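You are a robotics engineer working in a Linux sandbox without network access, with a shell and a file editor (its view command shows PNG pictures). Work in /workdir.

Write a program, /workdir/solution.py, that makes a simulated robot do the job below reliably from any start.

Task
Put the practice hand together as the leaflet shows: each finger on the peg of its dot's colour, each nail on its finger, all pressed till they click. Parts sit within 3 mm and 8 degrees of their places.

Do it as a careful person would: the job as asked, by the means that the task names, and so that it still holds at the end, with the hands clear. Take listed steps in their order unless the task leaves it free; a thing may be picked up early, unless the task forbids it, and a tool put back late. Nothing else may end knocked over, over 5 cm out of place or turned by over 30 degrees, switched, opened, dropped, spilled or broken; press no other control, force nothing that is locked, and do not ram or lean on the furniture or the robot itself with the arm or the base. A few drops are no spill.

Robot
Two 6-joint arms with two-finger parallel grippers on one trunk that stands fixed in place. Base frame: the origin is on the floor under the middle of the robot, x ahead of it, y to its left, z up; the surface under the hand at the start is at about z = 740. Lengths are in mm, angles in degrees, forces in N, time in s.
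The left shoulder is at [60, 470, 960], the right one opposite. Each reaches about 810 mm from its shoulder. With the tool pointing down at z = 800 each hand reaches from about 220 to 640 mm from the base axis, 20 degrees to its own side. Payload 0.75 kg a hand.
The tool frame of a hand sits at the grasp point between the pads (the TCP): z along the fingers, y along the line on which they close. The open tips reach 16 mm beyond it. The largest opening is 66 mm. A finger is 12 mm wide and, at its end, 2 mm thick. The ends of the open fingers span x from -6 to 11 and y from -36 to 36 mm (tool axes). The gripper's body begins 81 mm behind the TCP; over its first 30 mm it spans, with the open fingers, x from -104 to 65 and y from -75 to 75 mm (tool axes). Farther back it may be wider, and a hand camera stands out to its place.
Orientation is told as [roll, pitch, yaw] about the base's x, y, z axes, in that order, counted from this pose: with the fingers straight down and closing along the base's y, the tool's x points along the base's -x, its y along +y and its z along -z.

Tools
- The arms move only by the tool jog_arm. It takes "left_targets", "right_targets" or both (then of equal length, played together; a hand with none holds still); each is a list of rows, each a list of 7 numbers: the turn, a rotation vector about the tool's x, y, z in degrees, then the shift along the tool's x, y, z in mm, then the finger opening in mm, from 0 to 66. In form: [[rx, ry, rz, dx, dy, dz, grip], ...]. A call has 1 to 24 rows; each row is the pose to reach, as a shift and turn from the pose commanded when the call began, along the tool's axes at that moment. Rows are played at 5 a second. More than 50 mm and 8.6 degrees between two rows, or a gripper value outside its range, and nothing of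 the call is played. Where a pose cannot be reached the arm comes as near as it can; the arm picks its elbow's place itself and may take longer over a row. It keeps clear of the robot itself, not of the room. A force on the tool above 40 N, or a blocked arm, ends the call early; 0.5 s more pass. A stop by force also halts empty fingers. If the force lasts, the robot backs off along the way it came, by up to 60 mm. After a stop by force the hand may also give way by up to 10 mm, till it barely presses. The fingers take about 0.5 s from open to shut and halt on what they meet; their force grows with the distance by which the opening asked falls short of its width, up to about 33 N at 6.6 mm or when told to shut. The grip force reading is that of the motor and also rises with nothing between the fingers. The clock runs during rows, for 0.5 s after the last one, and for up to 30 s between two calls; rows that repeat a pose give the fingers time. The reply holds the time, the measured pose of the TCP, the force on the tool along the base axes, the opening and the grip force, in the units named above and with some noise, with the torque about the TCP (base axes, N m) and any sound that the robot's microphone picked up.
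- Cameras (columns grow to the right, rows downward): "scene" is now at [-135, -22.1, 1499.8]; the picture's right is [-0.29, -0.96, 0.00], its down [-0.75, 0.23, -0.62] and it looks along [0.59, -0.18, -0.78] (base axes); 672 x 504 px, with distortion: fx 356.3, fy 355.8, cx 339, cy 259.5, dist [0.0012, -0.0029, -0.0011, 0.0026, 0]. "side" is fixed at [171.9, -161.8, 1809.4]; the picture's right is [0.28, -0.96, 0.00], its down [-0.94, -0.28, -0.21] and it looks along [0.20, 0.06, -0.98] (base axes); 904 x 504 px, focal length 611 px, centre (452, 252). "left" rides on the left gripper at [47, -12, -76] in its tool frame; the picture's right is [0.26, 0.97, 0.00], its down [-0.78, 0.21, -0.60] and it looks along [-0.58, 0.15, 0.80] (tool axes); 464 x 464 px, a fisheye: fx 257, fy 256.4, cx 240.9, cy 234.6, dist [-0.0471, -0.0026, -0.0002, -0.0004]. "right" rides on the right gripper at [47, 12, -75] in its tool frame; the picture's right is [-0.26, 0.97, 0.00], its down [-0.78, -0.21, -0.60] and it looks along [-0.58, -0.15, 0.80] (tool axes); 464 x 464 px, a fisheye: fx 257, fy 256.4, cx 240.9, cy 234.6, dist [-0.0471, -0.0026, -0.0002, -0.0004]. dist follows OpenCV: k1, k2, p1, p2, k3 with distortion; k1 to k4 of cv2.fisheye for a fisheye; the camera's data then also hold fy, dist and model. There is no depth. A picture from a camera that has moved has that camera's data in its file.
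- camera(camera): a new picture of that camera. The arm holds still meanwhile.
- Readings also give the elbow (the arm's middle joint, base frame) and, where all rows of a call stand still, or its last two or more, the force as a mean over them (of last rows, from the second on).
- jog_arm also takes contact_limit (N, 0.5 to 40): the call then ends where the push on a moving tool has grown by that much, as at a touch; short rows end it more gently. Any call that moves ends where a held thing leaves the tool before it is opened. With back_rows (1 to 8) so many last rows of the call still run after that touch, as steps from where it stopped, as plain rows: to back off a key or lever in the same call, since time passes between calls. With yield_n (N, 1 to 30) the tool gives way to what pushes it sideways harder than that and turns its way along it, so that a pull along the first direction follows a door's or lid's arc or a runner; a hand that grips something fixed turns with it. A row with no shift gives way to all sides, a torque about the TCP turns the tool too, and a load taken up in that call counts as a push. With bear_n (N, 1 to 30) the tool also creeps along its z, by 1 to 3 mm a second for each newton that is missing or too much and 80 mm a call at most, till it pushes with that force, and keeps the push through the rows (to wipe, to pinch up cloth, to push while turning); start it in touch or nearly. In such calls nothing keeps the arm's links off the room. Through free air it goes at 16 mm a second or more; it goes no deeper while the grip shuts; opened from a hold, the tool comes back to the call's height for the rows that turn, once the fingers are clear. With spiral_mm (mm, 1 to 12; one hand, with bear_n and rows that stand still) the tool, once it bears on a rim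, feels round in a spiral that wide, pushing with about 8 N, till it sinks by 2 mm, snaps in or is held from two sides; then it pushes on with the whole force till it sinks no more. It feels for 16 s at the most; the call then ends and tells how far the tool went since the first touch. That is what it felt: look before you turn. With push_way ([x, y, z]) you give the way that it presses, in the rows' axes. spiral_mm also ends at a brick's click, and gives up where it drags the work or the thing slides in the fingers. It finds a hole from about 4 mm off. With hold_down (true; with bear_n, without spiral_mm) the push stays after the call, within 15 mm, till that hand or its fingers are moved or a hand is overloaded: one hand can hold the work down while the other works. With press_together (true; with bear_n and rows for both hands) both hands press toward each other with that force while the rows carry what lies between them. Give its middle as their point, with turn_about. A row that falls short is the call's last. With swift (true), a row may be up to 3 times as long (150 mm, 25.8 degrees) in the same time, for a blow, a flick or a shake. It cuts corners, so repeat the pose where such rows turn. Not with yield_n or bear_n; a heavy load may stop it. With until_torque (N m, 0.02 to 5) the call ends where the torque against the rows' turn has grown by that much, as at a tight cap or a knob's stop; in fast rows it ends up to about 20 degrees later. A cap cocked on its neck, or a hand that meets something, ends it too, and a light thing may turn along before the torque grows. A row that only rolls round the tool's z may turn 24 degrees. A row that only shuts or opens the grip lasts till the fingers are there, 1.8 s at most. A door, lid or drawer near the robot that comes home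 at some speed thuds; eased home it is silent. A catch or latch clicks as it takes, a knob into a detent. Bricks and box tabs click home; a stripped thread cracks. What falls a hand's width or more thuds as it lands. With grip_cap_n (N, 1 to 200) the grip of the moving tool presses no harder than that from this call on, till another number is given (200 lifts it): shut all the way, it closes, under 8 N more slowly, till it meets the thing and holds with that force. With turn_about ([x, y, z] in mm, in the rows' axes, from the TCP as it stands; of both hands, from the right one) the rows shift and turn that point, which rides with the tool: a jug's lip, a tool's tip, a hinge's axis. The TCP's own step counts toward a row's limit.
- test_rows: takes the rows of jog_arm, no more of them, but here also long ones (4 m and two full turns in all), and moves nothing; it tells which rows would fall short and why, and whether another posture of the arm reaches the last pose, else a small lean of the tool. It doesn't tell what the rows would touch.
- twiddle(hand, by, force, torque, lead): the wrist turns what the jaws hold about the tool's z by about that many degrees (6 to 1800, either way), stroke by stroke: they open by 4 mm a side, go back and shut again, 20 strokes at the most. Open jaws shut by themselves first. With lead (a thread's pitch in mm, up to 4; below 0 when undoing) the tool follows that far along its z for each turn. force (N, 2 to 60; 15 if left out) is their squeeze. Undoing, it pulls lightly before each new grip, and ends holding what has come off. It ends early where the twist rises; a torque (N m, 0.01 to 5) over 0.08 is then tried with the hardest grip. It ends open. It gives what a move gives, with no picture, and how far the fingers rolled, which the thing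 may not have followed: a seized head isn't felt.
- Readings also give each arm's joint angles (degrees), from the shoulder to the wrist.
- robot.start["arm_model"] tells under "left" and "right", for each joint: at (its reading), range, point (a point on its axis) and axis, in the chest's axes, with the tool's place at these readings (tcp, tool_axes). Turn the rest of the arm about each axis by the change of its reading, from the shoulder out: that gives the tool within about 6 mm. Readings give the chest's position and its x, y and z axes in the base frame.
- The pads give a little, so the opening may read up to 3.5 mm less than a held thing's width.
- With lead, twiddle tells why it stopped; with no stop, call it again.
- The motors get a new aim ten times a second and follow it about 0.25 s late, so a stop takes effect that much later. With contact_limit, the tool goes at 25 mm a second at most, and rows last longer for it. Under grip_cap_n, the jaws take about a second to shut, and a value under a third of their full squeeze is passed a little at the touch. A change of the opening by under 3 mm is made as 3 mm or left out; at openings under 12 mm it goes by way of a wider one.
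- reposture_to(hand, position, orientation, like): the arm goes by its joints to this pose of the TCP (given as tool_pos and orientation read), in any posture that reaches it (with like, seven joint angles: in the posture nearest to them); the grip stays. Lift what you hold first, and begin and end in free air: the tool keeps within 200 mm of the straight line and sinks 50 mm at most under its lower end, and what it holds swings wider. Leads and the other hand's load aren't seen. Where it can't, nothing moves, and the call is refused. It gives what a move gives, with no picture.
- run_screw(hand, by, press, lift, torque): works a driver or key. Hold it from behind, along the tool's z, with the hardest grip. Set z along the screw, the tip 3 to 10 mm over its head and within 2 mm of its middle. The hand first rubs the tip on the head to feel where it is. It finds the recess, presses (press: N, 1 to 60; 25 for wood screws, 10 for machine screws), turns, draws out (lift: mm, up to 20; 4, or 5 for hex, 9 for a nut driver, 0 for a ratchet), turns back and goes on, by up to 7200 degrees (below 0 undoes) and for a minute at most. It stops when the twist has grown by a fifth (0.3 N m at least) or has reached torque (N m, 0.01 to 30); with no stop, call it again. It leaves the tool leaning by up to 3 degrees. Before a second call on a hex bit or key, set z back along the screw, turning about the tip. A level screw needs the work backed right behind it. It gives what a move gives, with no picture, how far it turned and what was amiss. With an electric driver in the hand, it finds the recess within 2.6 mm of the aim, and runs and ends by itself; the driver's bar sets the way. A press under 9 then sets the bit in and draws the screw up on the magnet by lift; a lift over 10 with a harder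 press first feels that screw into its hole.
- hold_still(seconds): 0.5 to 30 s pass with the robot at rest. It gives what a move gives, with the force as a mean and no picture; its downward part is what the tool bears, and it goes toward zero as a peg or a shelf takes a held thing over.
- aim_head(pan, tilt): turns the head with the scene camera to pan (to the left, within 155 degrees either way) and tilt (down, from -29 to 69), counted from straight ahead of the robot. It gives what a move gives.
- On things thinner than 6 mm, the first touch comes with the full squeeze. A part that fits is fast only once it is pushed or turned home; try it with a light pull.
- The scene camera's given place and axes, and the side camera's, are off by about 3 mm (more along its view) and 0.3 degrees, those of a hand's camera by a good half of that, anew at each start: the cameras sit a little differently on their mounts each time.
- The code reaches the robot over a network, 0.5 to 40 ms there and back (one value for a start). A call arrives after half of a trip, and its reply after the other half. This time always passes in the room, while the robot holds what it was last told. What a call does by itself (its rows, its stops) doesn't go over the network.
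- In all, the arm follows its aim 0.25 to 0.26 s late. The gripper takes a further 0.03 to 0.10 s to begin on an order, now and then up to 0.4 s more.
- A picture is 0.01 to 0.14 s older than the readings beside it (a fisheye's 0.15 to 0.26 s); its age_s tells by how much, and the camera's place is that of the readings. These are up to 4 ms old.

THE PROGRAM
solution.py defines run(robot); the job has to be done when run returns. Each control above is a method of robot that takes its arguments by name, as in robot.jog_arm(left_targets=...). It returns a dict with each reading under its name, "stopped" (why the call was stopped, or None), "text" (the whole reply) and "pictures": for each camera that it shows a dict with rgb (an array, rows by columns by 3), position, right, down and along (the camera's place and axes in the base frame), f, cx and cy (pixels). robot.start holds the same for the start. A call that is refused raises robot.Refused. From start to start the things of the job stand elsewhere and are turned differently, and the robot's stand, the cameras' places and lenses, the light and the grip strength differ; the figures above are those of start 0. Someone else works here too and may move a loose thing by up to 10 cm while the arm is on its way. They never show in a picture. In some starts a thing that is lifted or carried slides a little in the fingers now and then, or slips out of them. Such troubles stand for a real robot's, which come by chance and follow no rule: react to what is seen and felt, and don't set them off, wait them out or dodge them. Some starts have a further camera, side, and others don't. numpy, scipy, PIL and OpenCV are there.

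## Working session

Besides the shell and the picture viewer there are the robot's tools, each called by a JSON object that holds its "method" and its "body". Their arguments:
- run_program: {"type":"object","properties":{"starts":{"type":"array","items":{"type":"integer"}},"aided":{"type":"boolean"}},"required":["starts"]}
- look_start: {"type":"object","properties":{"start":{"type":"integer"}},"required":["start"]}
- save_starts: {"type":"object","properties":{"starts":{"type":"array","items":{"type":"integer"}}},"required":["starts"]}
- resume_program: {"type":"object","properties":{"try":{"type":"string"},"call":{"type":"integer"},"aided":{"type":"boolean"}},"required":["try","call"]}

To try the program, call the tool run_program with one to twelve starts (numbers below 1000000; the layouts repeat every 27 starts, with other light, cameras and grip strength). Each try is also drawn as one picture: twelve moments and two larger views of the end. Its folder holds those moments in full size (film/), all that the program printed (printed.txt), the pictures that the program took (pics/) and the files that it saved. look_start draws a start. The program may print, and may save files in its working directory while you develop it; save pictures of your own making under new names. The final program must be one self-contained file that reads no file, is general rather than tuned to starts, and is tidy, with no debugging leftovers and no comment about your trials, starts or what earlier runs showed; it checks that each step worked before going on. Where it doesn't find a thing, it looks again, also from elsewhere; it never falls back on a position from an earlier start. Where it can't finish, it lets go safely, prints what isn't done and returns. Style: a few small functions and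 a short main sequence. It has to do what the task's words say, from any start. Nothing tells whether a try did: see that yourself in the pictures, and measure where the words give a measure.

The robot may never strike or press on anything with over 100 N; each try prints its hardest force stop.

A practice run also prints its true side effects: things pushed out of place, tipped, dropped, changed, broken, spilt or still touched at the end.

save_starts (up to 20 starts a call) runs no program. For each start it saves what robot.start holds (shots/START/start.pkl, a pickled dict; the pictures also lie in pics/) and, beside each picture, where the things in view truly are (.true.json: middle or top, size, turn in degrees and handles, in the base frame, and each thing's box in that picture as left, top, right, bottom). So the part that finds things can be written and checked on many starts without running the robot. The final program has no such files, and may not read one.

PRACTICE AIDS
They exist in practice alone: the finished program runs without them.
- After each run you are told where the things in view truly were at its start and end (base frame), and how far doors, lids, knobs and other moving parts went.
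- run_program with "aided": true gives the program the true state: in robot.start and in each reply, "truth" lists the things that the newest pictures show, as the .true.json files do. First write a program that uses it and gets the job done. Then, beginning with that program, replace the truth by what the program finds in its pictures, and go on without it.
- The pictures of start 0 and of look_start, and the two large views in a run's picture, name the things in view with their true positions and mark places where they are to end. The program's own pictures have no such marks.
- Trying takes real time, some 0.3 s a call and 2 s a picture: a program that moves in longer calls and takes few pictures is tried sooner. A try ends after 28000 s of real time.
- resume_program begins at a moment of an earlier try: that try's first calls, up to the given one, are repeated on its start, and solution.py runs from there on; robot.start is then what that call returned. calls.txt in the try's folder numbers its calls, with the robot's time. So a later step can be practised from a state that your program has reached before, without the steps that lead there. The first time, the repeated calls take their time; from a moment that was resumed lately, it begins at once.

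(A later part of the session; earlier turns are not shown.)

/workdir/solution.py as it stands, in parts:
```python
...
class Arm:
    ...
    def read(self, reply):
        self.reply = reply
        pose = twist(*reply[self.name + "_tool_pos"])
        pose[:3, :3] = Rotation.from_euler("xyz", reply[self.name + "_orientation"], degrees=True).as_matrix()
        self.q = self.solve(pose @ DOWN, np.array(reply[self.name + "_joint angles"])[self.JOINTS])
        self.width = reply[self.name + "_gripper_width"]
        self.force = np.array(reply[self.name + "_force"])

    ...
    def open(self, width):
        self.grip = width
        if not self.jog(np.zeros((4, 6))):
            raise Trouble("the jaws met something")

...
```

{"method": "run_program", "body": {"starts": [2092,2096,2116,2117,2118,2119,2120,2121,2122,2123,2124,2125]}}

```text
start 2092: the program ran to its end; ended at 1166 s after 673 calls; force stops 0; side effects: none; picture: runs/075_start2092/film.png
truly, at the start (base frame, mm): practice thumb middle [492.0, -49.0, 748.0], turned 176.0 degrees; red false nail middle [492.0, -576.0, 768.0], turned -31.0 degrees; practice index finger middle [490.0, 94.0, 748.0], turned -177.0 degrees; pink false nail middle [490.0, -457.0, 768.0], turned -69.0 degrees; practice middle finger middle [231.0, -27.0, 748.0], turned 8.0 degrees; white false nail middle [490.0, -537.0, 768.0], turned -85.0 degrees; practice ring finger middle [327.0, 211.0, 748.0], turned 112.0 degrees; purple false nail middle [491.0, -616.0, 768.0], turned -101.0 degrees; practice little finger middle [412.0, 128.0, 748.0], turned 126.0 degrees; teal false nail middle [491.0, -496.0, 768.0], turned -117.0 degrees; practice hand base middle [420.0, -250.0, 766.0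], turned -90.0 degrees
truly, at the end (base frame, mm): practice thumb middle [436.0, -170.0, 762.0], turned -92.0 degrees; red false nail middle [423.0, -147.0, 764.0], turned -91.0 degrees; practice index finger middle [369.0, -213.0, 762.0], turned -90.0 degrees; pink false nail middle [337.0, -202.0, 764.0], turned -90.0 degrees; practice middle finger middle [356.0, -246.0, 762.0], turned -90.0 degrees; white false nail middle [316.0, -243.0, 764.0], turned -90.0 degrees; practice ring finger middle [362.0, -279.0, 762.0], turned -90.0 degrees; purple false nail middle [326.0, -287.0, 764.0], turned -91.0 degrees; practice little finger middle [381.0, -308.0, 762.0], turned -90.0 degrees; teal false nail middle [355.0, -321.0, 764.0], turned -92.0 degrees; nail holder middle [497.0, -537.0, 755.0], turned -90.0 degrees
all ten parts are in place and have clicked

start 2096: the program ran to its end; ended at 1073 s after 604 calls; force stops 0; side effects: none; picture: runs/075_start2096/film.png
truly, at the start (base frame, mm): practice thumb middle [548.0, 8.0, 748.0], turned 58.0 degrees; red false nail middle [376.0, -525.0, 768.0], turned -54.0 degrees; practice index finger middle [479.0, 134.0, 748.0], turned -68.0 degrees; pink false nail middle [421.0, -415.0, 768.0], turned -92.0 degrees; practice middle finger middle [323.0, -17.0, 748.0], turned -59.0 degrees; white false nail middle [390.0, -489.0, 768.0], turned -108.0 degrees; practice ring finger middle [335.0, 111.0, 748.0], turned 110.0 degrees; purple false nail middle [360.0, -562.0, 768.0], turned -124.0 degrees; practice little finger middle [388.0, 242.0, 748.0], turned 120.0 degrees; teal false nail middle [406.0, -451.0, 768.0], turned -140.0 degrees; practice hand base middle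 [470.0, -200.0, 766.0], turned -90.0 degrees
truly, at the end (base frame, mm): practice thumb middle [486.0, -120.0, 762.0], turned -90.0 degrees; red false nail middle [472.0, -97.0, 764.0], turned -91.0 degrees; practice index finger middle [420.0, -163.0, 762.0], turned -91.0 degrees; pink false nail middle [388.0, -151.0, 764.0], turned -92.0 degrees; practice middle finger middle [406.0, -196.0, 762.0], turned -90.0 degrees; white false nail middle [366.0, -193.0, 764.0], turned -90.0 degrees; practice ring finger middle [412.0, -229.0, 762.0], turned -90.0 degrees; purple false nail middle [376.0, -236.0, 764.0], turned -92.0 degrees; practice little finger middle [431.0, -257.0, 762.0], turned -90.0 degrees; teal false nail middle [405.0, -271.0, 764.0], turned -90.0 degrees; nail holder middle [395.0, -491.0, 755.0], turned -113.0 degrees
all ten parts are in place and have clicked

start 2116: the program ran to its end; ended at 1280 s after 721 calls; force stops 0; side effects: none; picture: runs/075_start2116/film.png
truly, at the start (base frame, mm): practice thumb middle [462.0, -66.0, 748.0], turned -90.0 degrees; red false nail middle [354.0, -639.0, 768.0], turned -16.0 degrees; practice index finger middle [593.0, 63.0, 748.0], turned 9.0 degrees; pink false nail middle [321.0, -524.0, 768.0], turned -54.0 degrees; practice middle finger middle [398.0, 49.0, 748.0], turned -2.0 degrees; white false nail middle [342.0, -601.0, 768.0], turned -70.0 degrees; practice ring finger middle [551.0, -126.0, 748.0], turned -78.0 degrees; purple false nail middle [364.0, -677.0, 768.0], turned -86.0 degrees; practice little finger middle [415.0, 171.0, 748.0], turned 50.0 degrees; teal false nail middle [332.0, -562.0, 768.0], turned -102.0 degrees; practice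 hand base middle [420.0, -300.0, 766.0], turned -90.0 degrees; practice hand leaflet middle [716.0, -418.0, 873.0], turned -99.0 degrees; nail holder middle [348.0, -599.0, 755.0], turned -74.0 degrees
truly, at the end (base frame, mm): practice thumb middle [436.0, -220.0, 762.0], turned -90.0 degrees; red false nail middle [422.0, -198.0, 764.0], turned -90.0 degrees; practice index finger middle [370.0, -263.0, 762.0], turned -90.0 degrees; pink false nail middle [338.0, -252.0, 764.0], turned -90.0 degrees; practice middle finger middle [356.0, -296.0, 762.0], turned -90.0 degrees; white false nail middle [316.0, -293.0, 764.0], turned -90.0 degrees; practice ring finger middle [362.0, -329.0, 762.0], turned -90.0 degrees; purple false nail middle [327.0, -337.0, 764.0], turned -89.0 degrees; practice little finger middle [381.0, -358.0, 762.0], turned -90.0 degrees; teal false nail middle [355.0, -371.0, 764.0], turned -90.0 degrees; nail holder middle [348.0, -600.0, 755.0], turned -74.0 degrees
middle: it slipped out of the jaws
all ten parts are in place and have clicked

start 2117: the program ran to its end; ended at 1118 s after 619 calls; force stops 0; side effects: none; picture: runs/075_start2117/film.png
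truly, at the start (base frame, mm): practice thumb middle [425.0, 89.0, 748.0], turned 106.0 degrees; red false nail middle [443.0, -610.0, 768.0], turned -52.0 degrees; practice index finger middle [421.0, 244.0, 748.0], turned 144.0 degrees; pink false nail middle [482.0, -498.0, 768.0], turned -90.0 degrees; practice middle finger middle [235.0, 44.0, 748.0], turned 86.0 degrees; white false nail middle [455.0, -573.0, 768.0], turned -106.0 degrees; practice ring finger middle [525.0, 80.0, 748.0], turned 22.0 degrees; purple false nail middle [428.0, -647.0, 768.0], turned -122.0 degrees; practice little finger middle [534.0, -35.0, 748.0], turned 119.0 degrees; teal false nail middle [469.0, -534.0, 768.0], turned -138.0 degrees; practice hand base middle [420.0, -250.0, 766.0], turned -90.0 degrees
truly, at the end (base frame, mm): practice thumb middle [436.0, -170.0, 762.0], turned -90.0 degrees; red false nail middle [422.0, -147.0, 764.0], turned -89.0 degrees; practice index finger middle [369.0, -214.0, 762.0], turned -89.0 degrees; pink false nail middle [337.0, -203.0, 764.0], turned -91.0 degrees; practice middle finger middle [356.0, -246.0, 762.0], turned -90.0 degrees; white false nail middle [316.0, -243.0, 764.0], turned -91.0 degrees; practice ring finger middle [362.0, -279.0, 762.0], turned -90.0 degrees; purple false nail middle [326.0, -286.0, 764.0], turned -93.0 degrees; practice little finger middle [381.0, -308.0, 762.0], turned -90.0 degrees; teal false nail middle [355.0, -321.0, 764.0], turned -91.0 degrees; nail holder middle [459.0, -575.0, 755.0], turned -110.0 degrees
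all ten parts are in place and have clicked

start 2118: the program ran to its end; ended at 1324 s after 727 calls; force stops 1, the hardest at 40 N; side effects: none; picture: runs/075_start2118/film.png
truly, at the start (base frame, mm): practice thumb middle [473.0, 64.0, 748.0], turned 128.0 degrees; red false nail middle [286.0, -533.0, 768.0], turned -54.0 degrees; practice index finger middle [343.0, 223.0, 748.0], turned -86.0 degrees; pink false nail middle [330.0, -422.0, 768.0], turned -92.0 degrees; practice middle finger middle [238.0, 16.0, 748.0], turned -49.0 degrees; white false nail middle [300.0, -496.0, 768.0], turned -108.0 degrees; practice ring finger middle [238.0, 124.0, 748.0], turned -83.0 degrees; purple false nail middle [270.0, -569.0, 768.0], turned -124.0 degrees; practice little finger middle [348.0, 46.0, 748.0], turned 99.0 degrees; teal false nail middle [316.0, -458.0, 768.0], turned -140.0 degrees; practice hand base middle [420.0, -200.0, 766.0], turned -90.0 degrees; practice hand leaflet middle [739.0, -124.0, 873.0], turned -101.0 degrees
truly, at the end (base frame, mm): practice thumb middle [436.0, -120.0, 762.0], turned -90.0 degrees; red false nail middle [422.0, -97.0, 764.0], turned -89.0 degrees; practice index finger middle [369.0, -163.0, 762.0], turned -90.0 degrees; pink false nail middle [337.0, -152.0, 764.0], turned -90.0 degrees; practice middle finger middle [357.0, -195.0, 762.0], turned -90.0 degrees; white false nail middle [316.0, -192.0, 764.0], turned -89.0 degrees; practice ring finger middle [362.0, -229.0, 762.0], turned -90.0 degrees; purple false nail middle [326.0, -236.0, 764.0], turned -94.0 degrees; practice little finger middle [381.0, -258.0, 762.0], turned -90.0 degrees; teal false nail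 middle [355.0, -271.0, 764.0], turned -91.0 degrees; nail holder middle [304.0, -498.0, 755.0], turned -112.0 degrees
index: it is not where it was
all ten parts are in place and have clicked

start 2119: the program ran to its end; ended at 1173 s after 645 calls; force stops 1, the hardest at 40 N; side effects: none; picture: runs/075_start2119/film.png
truly, at the start (base frame, mm): practice thumb middle [492.0, -49.0, 748.0], turned 176.0 degrees; red false nail middle [492.0, -576.0, 768.0], turned -31.0 degrees; practice index finger middle [490.0, 94.0, 748.0], turned -177.0 degrees; pink false nail middle [490.0, -457.0, 768.0], turned -69.0 degrees; practice middle finger middle [231.0, -27.0, 748.0], turned 8.0 degrees; white false nail middle [490.0, -537.0, 768.0], turned -85.0 degrees; practice ring finger middle [327.0, 211.0, 748.0], turned 112.0 degrees; purple false nail middle [491.0, -616.0, 768.0], turned -101.0 degrees; practice little finger middle [412.0, 128.0, 748.0], turned 126.0 degrees; teal false nail middle [491.0, -496.0, 768.0], turned -117.0 degrees; practice hand base middle [420.0, -250.0, 766.0], turned -90.0 degrees; practice hand leaflet middle [688.0, -132.0, 873.0], turned -86.0 degrees
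truly, at the end (base frame, mm): practice thumb middle [436.0, -170.0, 762.0], turned -90.0 degrees; red false nail middle [422.0, -147.0, 764.0], turned -90.0 degrees; practice index finger middle [369.0, -214.0, 762.0], turned -90.0 degrees; pink false nail middle [337.0, -202.0, 764.0], turned -90.0 degrees; practice middle finger middle [356.0, -246.0, 762.0], turned -90.0 degrees; white false nail middle [316.0, -243.0, 764.0], turned -90.0 degrees; practice ring finger middle [362.0, -279.0, 762.0], turned -90.0 degrees; purple false nail middle [326.0, -287.0, 764.0], turned -89.0 degrees; practice little finger middle [381.0, -308.0, 762.0], turned -90.0 degrees; teal false nail middle [355.0, -321.0, 764.0], turned -90.0 degrees; nail holder middle [497.0, -537.0, 755.0], turned -89.0 degrees
index: it is not where it was
middle: the jaws met something
all ten parts are in place and have clicked

start 2120: the program ran to its end; ended at 1236 s after 702 calls; force stops 0; side effects: none; picture: runs/075_start2120/film.png
truly, at the start (base frame, mm): practice thumb middle [319.0, 147.0, 748.0], turned -127.0 degrees; red false nail middle [604.0, -588.0, 768.0], turned -4.0 degrees; practice index finger middle [510.0, 158.0, 748.0], turned -20.0 degrees; pink false nail middle [548.0, -483.0, 768.0], turned -42.0 degrees; practice middle finger middle [516.0, -26.0, 748.0], turned 149.0 degrees; white false nail middle [584.0, -554.0, 768.0], turned -58.0 degrees; practice ring finger middle [360.0, 41.0, 748.0], turned 110.0 degrees; purple false nail middle [621.0, -624.0, 768.0], turned -74.0 degrees; practice little finger middle [330.0, -176.0, 748.0], turned -49.0 degrees; teal false nail middle [566.0, -517.0, 768.0], turned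 -90.0 degrees; practice hand base middle [520.0, -250.0, 766.0], turned -90.0 degrees
truly, at the end (base frame, mm): practice thumb middle [535.0, -170.0, 762.0], turned -90.0 degrees; red false nail middle [521.0, -148.0, 764.0], turned -90.0 degrees; practice index finger middle [469.0, -214.0, 762.0], turned -90.0 degrees; pink false nail middle [437.0, -203.0, 764.0], turned -90.0 degrees; practice middle finger middle [456.0, -247.0, 762.0], turned -89.0 degrees; white false nail middle [415.0, -244.0, 764.0], turned -90.0 degrees; practice ring finger middle [462.0, -279.0, 762.0], turned -91.0 degrees; purple false nail middle [426.0, -286.0, 764.0], turned -91.0 degrees; practice little finger middle [481.0, -308.0, 762.0], turned -90.0 degrees; teal false nail middle [455.0, -321.0, 764.0], turned -90.0 degrees
ring: it slipped out of the jaws
all ten parts are in place and have clicked

start 2121: the program ran to its end; ended at 1068 s after 587 calls; force stops 0; side effects: none; picture: runs/075_start2121/film.png
truly, at the start (base frame, mm): practice thumb middle [371.0, 166.0, 748.0], turned -36.0 degrees; red false nail middle [461.0, -514.0, 768.0], turned -9.0 degrees; practice index finger middle [334.0, 51.0, 748.0], turned -88.0 degrees; pink false nail middle [413.0, -405.0, 768.0], turned -47.0 degrees; practice middle finger middle [465.0, 29.0, 748.0], turned 80.0 degrees; white false nail middle [444.0, -478.0, 768.0], turned -63.0 degrees; practice ring finger middle [226.0, -25.0, 748.0], turned 154.0 degrees; purple false nail middle [476.0, -551.0, 768.0], turned -79.0 degrees; practice little finger middle [482.0, 142.0, 748.0], turned -165.0 degrees; teal false nail middle [429.0, -441.0, 768.0], turned -95.0 degrees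; practice hand base middle [420.0, -200.0, 766.0], turned -90.0 degrees; practice hand leaflet middle [718.0, -228.0, 873.0], turned -78.0 degrees; nail holder middle [450.0, -476.0, 755.0], turned -67.0 degrees
truly, at the end (base frame, mm): practice thumb middle [436.0, -120.0, 762.0], turned -90.0 degrees; red false nail middle [422.0, -97.0, 764.0], turned -89.0 degrees; practice index finger middle [369.0, -163.0, 762.0], turned -90.0 degrees; pink false nail middle [337.0, -152.0, 764.0], turned -92.0 degrees; practice middle finger middle [356.0, -196.0, 762.0], turned -90.0 degrees; white false nail middle [316.0, -193.0, 764.0], turned -90.0 degrees; practice ring finger middle [362.0, -229.0, 762.0], turned -90.0 degrees; purple false nail middle [326.0, -237.0, 764.0], turned -91.0 degrees; practice little finger middle [381.0, -258.0, 762.0], turned -90.0 degrees; teal false nail middle [355.0, -271.0, 764.0], turned -91.0 degrees; nail holder middle [450.0, -477.0, 755.0], turned -66.0 degrees
all ten parts are in place and have clicked

start 2122: the program ran to its end; ended at 1071 s after 595 calls; force stops 0; side effects: none; picture: runs/075_start2122/film.png
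truly, at the start (base frame, mm): practice thumb middle [242.0, -46.0, 748.0], turned 169.0 degrees; red false nail middle [353.0, -596.0, 768.0], turned -33.0 degrees; practice index finger middle [357.0, 206.0, 748.0], turned -2.0 degrees; pink false nail middle [354.0, -477.0, 768.0], turned -71.0 degrees; practice middle finger middle [500.0, 70.0, 748.0], turned -163.0 degrees; white false nail middle [352.0, -557.0, 768.0], turned -87.0 degrees; practice ring finger middle [349.0, 57.0, 748.0], turned -112.0 degrees; purple false nail middle [352.0, -636.0, 768.0], turned -103.0 degrees; practice little finger middle [395.0, -62.0, 748.0], turned -41.0 degrees; teal false nail middle [354.0, -516.0, 768.0], turned -119.0 degrees; practice hand base middle [420.0, -300.0, 766.0], turned -90.0 degrees
truly, at the end (base frame, mm): practice thumb middle [436.0, -220.0, 762.0], turned -90.0 degrees; red false nail middle [422.0, -197.0, 764.0], turned -90.0 degrees; practice index finger middle [369.0, -264.0, 762.0], turned -90.0 degrees; pink false nail middle [337.0, -252.0, 764.0], turned -89.0 degrees; practice middle finger middle [356.0, -296.0, 762.0], turned -90.0 degrees; white false nail middle [316.0, -293.0, 764.0], turned -89.0 degrees; practice ring finger middle [362.0, -329.0, 762.0], turned -90.0 degrees; purple false nail middle [326.0, -337.0, 764.0], turned -90.0 degrees; practice little finger middle [381.0, -358.0, 762.0], turned -90.0 degrees; teal false nail middle [355.0, -371.0, 764.0], turned -90.0 degrees; nail holder middle [361.0, -557.0, 755.0], turned -91.0 degrees
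all ten parts are in place and have clicked

start 2123: the program ran to its end; ended at 1037 s after 584 calls; force stops 0; side effects: none; picture: runs/075_start2123/film.png
truly, at the start (base frame, mm): practice thumb middle [548.0, 8.0, 748.0], turned 58.0 degrees; red false nail middle [376.0, -525.0, 768.0], turned -54.0 degrees; practice index finger middle [479.0, 134.0, 748.0], turned -68.0 degrees; pink false nail middle [421.0, -415.0, 768.0], turned -92.0 degrees; practice middle finger middle [323.0, -17.0, 748.0], turned -59.0 degrees; white false nail middle [390.0, -489.0, 768.0], turned -108.0 degrees; practice ring finger middle [335.0, 111.0, 748.0], turned 110.0 degrees; purple false nail middle [360.0, -562.0, 768.0], turned -124.0 degrees; practice little finger middle [389.0, 242.0, 748.0], turned 120.0 degrees; teal false nail middle [406.0, -451.0, 768.0], turned -140.0 degrees; practice hand base middle [470.0, -200.0, 766.0], turned -90.0 degrees; practice hand leaflet middle [726.0, -102.0, 873.0], turned -95.0 degrees
truly, at the end (base frame, mm): practice thumb middle [486.0, -120.0, 762.0], turned -91.0 degrees; red false nail middle [473.0, -97.0, 764.0], turned -91.0 degrees; practice index finger middle [419.0, -163.0, 762.0], turned -90.0 degrees; pink false nail middle [387.0, -152.0, 764.0], turned -90.0 degrees; practice middle finger middle [406.0, -196.0, 762.0], turned -90.0 degrees; white false nail middle [366.0, -193.0, 764.0], turned -92.0 degrees; practice ring finger middle [412.0, -229.0, 762.0], turned -90.0 degrees; purple false nail middle [376.0, -236.0, 764.0], turned -89.0 degrees; practice little finger middle [431.0, -258.0, 762.0], turned -90.0 degrees; teal false nail middle [405.0, -271.0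, 764.0], turned -91.0 degrees; nail holder middle [394.0, -490.0, 755.0], turned -113.0 degrees
all ten parts are in place and have clicked

start 2124: the program ran to its end; ended at 1090 s after 620 calls; force stops 0; side effects: none; picture: runs/075_start2124/film.png
truly, at the start (base frame, mm): practice thumb middle [479.0, 6.0, 748.0], turned -87.0 degrees; red false nail middle [278.0, -632.0, 768.0], turned -40.0 degrees; practice index finger middle [380.0, 39.0, 748.0], turned 147.0 degrees; pink false nail middle [293.0, -514.0, 768.0], turned -78.0 degrees; practice middle finger middle [435.0, -100.0, 748.0], turned -173.0 degrees; white false nail middle [282.0, -593.0, 768.0], turned -94.0 degrees; practice ring finger middle [251.0, 18.0, 748.0], turned -4.0 degrees; purple false nail middle [271.0, -672.0, 768.0], turned -110.0 degrees; practice little finger middle [363.0, -108.0, 748.0], turned -22.0 degrees; teal false nail middle [288.0, -553.0, 768.0], turned -126.0 degrees; practice hand base middle [420.0, -300.0, 766.0], turned -90.0 degrees; practice hand leaflet middle [706.0, -184.0, 873.0], turned -95.0 degrees; nail holder middle [287.0, -594.0, 755.0], turned -98.0 degrees
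truly, at the end (base frame, mm): practice thumb middle [436.0, -220.0, 762.0], turned -90.0 degrees; red false nail middle [422.0, -197.0, 764.0], turned -90.0 degrees; practice index finger middle [369.0, -263.0, 762.0], turned -90.0 degrees; pink false nail middle [337.0, -252.0, 764.0], turned -90.0 degrees; practice middle finger middle [356.0, -296.0, 762.0], turned -90.0 degrees; white false nail middle [316.0, -293.0, 764.0], turned -90.0 degrees; practice ring finger middle [362.0, -329.0, 762.0], turned -90.0 degrees; purple false nail middle [326.0, -337.0, 764.0], turned -88.0 degrees; practice little finger middle [381.0, -358.0, 762.0], turned -90.0 degrees; teal false nail middle [355.0, -371.0, 764.0], turned -91.0 degrees; nail holder middle [287.0, -594.0, 755.0], turned -97.0 degrees
all ten parts are in place and have clicked

start 2125: the program ran to its end; ended at 1104 s after 616 calls; force stops 0; side effects: none; picture: runs/075_start2125/film.png
truly, at the start (base frame, mm): practice thumb middle [472.0, 159.0, 748.0], turned 173.0 degrees; red false nail middle [338.0, -531.0, 768.0], turned -7.0 degrees; practice index finger middle [380.0, 279.0, 748.0], turned 109.0 degrees; pink false nail middle [288.0, -423.0, 768.0], turned -45.0 degrees; practice middle finger middle [323.0, 110.0, 748.0], turned -169.0 degrees; white false nail middle [320.0, -496.0, 768.0], turned -61.0 degrees; practice ring finger middle [275.0, 244.0, 748.0], turned 174.0 degrees; purple false nail middle [354.0, -568.0, 768.0], turned -77.0 degrees; practice little finger middle [408.0, 60.0, 748.0], turned 97.0 degrees; teal false nail middle [304.0, -459.0, 768.0], turned -93.0 degrees; nail holder middle [326.0, -494.0, 755.0], turned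 -65.0 degrees
truly, at the end (base frame, mm): practice thumb middle [436.0, -120.0, 762.0], turned -90.0 degrees; red false nail middle [422.0, -97.0, 764.0], turned -89.0 degrees; practice index finger middle [369.0, -163.0, 762.0], turned -90.0 degrees; pink false nail middle [337.0, -152.0, 764.0], turned -90.0 degrees; practice middle finger middle [356.0, -196.0, 762.0], turned -90.0 degrees; white false nail middle [316.0, -193.0, 764.0], turned -90.0 degrees; practice ring finger middle [362.0, -229.0, 762.0], turned -90.0 degrees; purple false nail middle [326.0, -236.0, 764.0], turned -89.0 degrees; practice little finger middle [381.0, -258.0, 762.0], turned -90.0 degrees; teal false nail middle [355.0, -271.0, 764.0], turned -90.0 degrees; nail holder middle [325.0, -493.0, 755.0], turned -65.0 degrees
all ten parts are in place and have clicked
```

```bash
cd /workdir && cat > chk2.py <<'EOF'
import numpy as np
seat=np.array([(16,80),(2.5,103),(-51,37),(-82.5,48),(-64,4),(-104,7),(-58,-29),(-94,-36),(-39,-58),(-65,-71)])
runs={
2092:((420,-250),"436 -170 -92 423 -147 -91 369 -213 -90 337 -202 -90 356 -246 -90 316 -243 -90 362 -279 -90 326 -287 -91 381 -308 -90 355 -321 -92"),
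2096:((470,-200),"486 -120 -90 472 -97 -91 420 -163 -91 388 -151 -92 406 -196 -90 366 -193 -90 412 -229 -90 376 -236 -92 431 -257 -90 405 -271 -90"),
2116:((420,-300),"436 -220 -90 422 -198 -90 370 -263 -90 338 -252 -90 356 -296 -90 316 -293 -90 362 -329 -90 327 -337 -89 381 -358 -90 355 -371 -90"),
2117:((420,-250),"436 -170 -90 422 -147 -89 369 -214 -89 337 -203 -91 356 -246 -90 316 -243 -91 362 -279 -90 326 -286 -93 381 -308 -90 355 -321 -91"),
2118:((420,-200),"436 -120 -90 422 -97 -89 369 -163 -90 337 -152 -90 357 -195 -90 316 -192 -89 362 -229 -90 326 -236 -94 381 -258 -90 355 -271 -91"),
2119:((420,-250),"436 -170 -90 422 -147 -90 369 -214 -90 337 -202 -90 356 -246 -90 316 -243 -90 362 -279 -90 326 -287 -89 381 -308 -90 355 -321 -90"),
2120:((520,-250),"535 -170 -90 521 -148 -90 469 -214 -90 437 -203 -90 456 -247 -89 415 -244 -90 462 -279 -91 426 -286 -91 481 -308 -90 455 -321 -90"),
2121:((420,-200),"436 -120 -90 422 -97 -89 369 -163 -90 337 -152 -92 356 -196 -90 316 -193 -90 362 -229 -90 326 -237 -91 381 -258 -90 355 -271 -91"),
2122:((420,-300),"436 -220 -90 422 -197 -90 369 -264 -90 337 -252 -89 356 -296 -90 316 -293 -89 362 -329 -90 326 -337 -90 381 -358 -90 355 -371 -90"),
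2123:((470,-200),"486 -120 -91 473 -97 -91 419 -163 -90 387 -152 -90 406 -196 -90 366 -193 -92 412 -229 -90 376 -236 -89 431 -258 -90 405 -271 -91"),
2124:((420,-300),"436 -220 -90 422 -197 -90 369 -263 -90 337 -252 -90 356 -296 -90 316 -293 -90 362 -329 -90 326 -337 -88 381 -358 -90 355 -371 -91"),
2125:((420,-200),"436 -120 -90 422 -97 -89 369 -163 -90 337 -152 -90 356 -196 -90 316 -193 -90 362 -229 -90 326 -236 -89 381 -258 -90 355 -271 -90"),
}
for s,(b,t) in runs.items():
    a=np.array(t.split(),float).reshape(10,3)
    print(s,"%.1f mm %.0f deg"%(np.linalg.norm(a[:,:2]-b-seat,axis=1).max(),np.abs(a[:,2]+90).max()))
EOF
python3 chk2.py; cmp solution.py old/v13/solution_clean.py && echo same
grep -n -E "open\(['\"]|pickle|truth|np\.load|imread|imwrite|start[0-9]|TODO|debug" solution.py; grep -n "print(" solution.py
python3 - <<'EOF'
import ast,re
src=open('/workdir/solution.py').read(); t=ast.parse(src)
names=set()
for n in ast.walk(t):
    if isinstance(n,(ast.FunctionDef,ast.ClassDef)): names.add(n.name)
for n in t.body:
    if isinstance(n,ast.Assign):
        for x in ast.walk(n.targets[0]):
            if isinstance(x,ast.Name): names.add(x.id)
    if isinstance(n,(ast.Import,ast.ImportFrom)):
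        for a in n.names: names.add(a.asname or a.name)
print("unused:",[n for n in names if len(re.findall(r'\b%s\b'%n,src))<2])
EOF
```

```text
2092 1.0 mm 2 deg
2096 1.1 mm 2 deg
2116 1.4 mm 1 deg
2117 1.1 mm 3 deg
2118 1.4 mm 4 deg
2119 1.0 mm 1 deg
2120 1.8 mm 1 deg
2121 1.0 mm 2 deg
2122 1.0 mm 1 deg
2123 0.5 mm 2 deg
2124 1.0 mm 2 deg
2125 0.5 mm 1 deg
same
1597:            print("%s: %s" % (name, trouble))
1613:            print("clearing away: %s" % trouble)
1627:    print("not done: " + ", ".join(undone) if undone else "all ten parts are in place and have clicked")
unused: ['run']
```

View /workdir/runs/075_start2119/film.png

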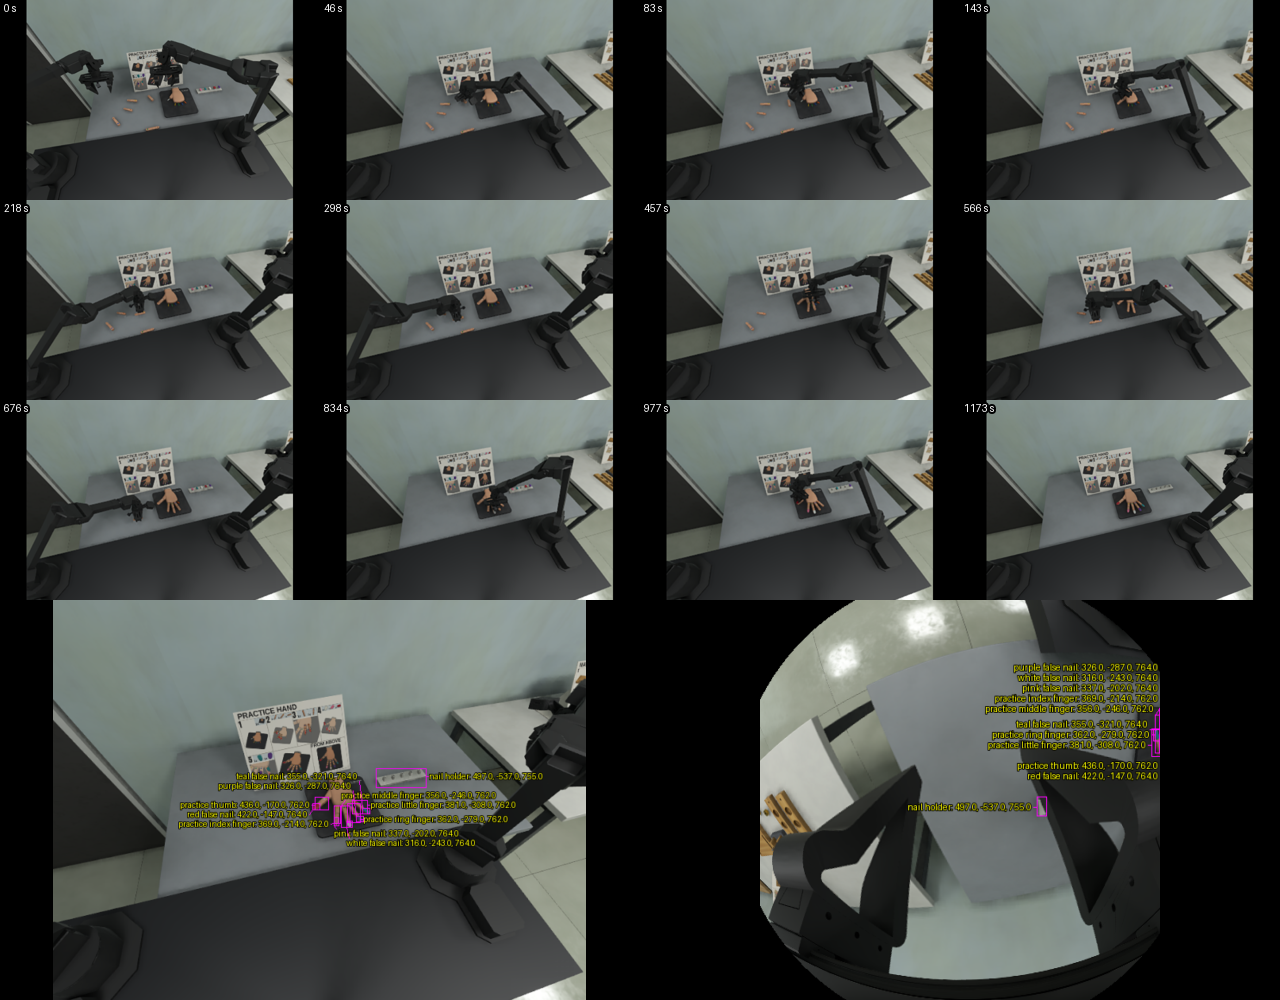

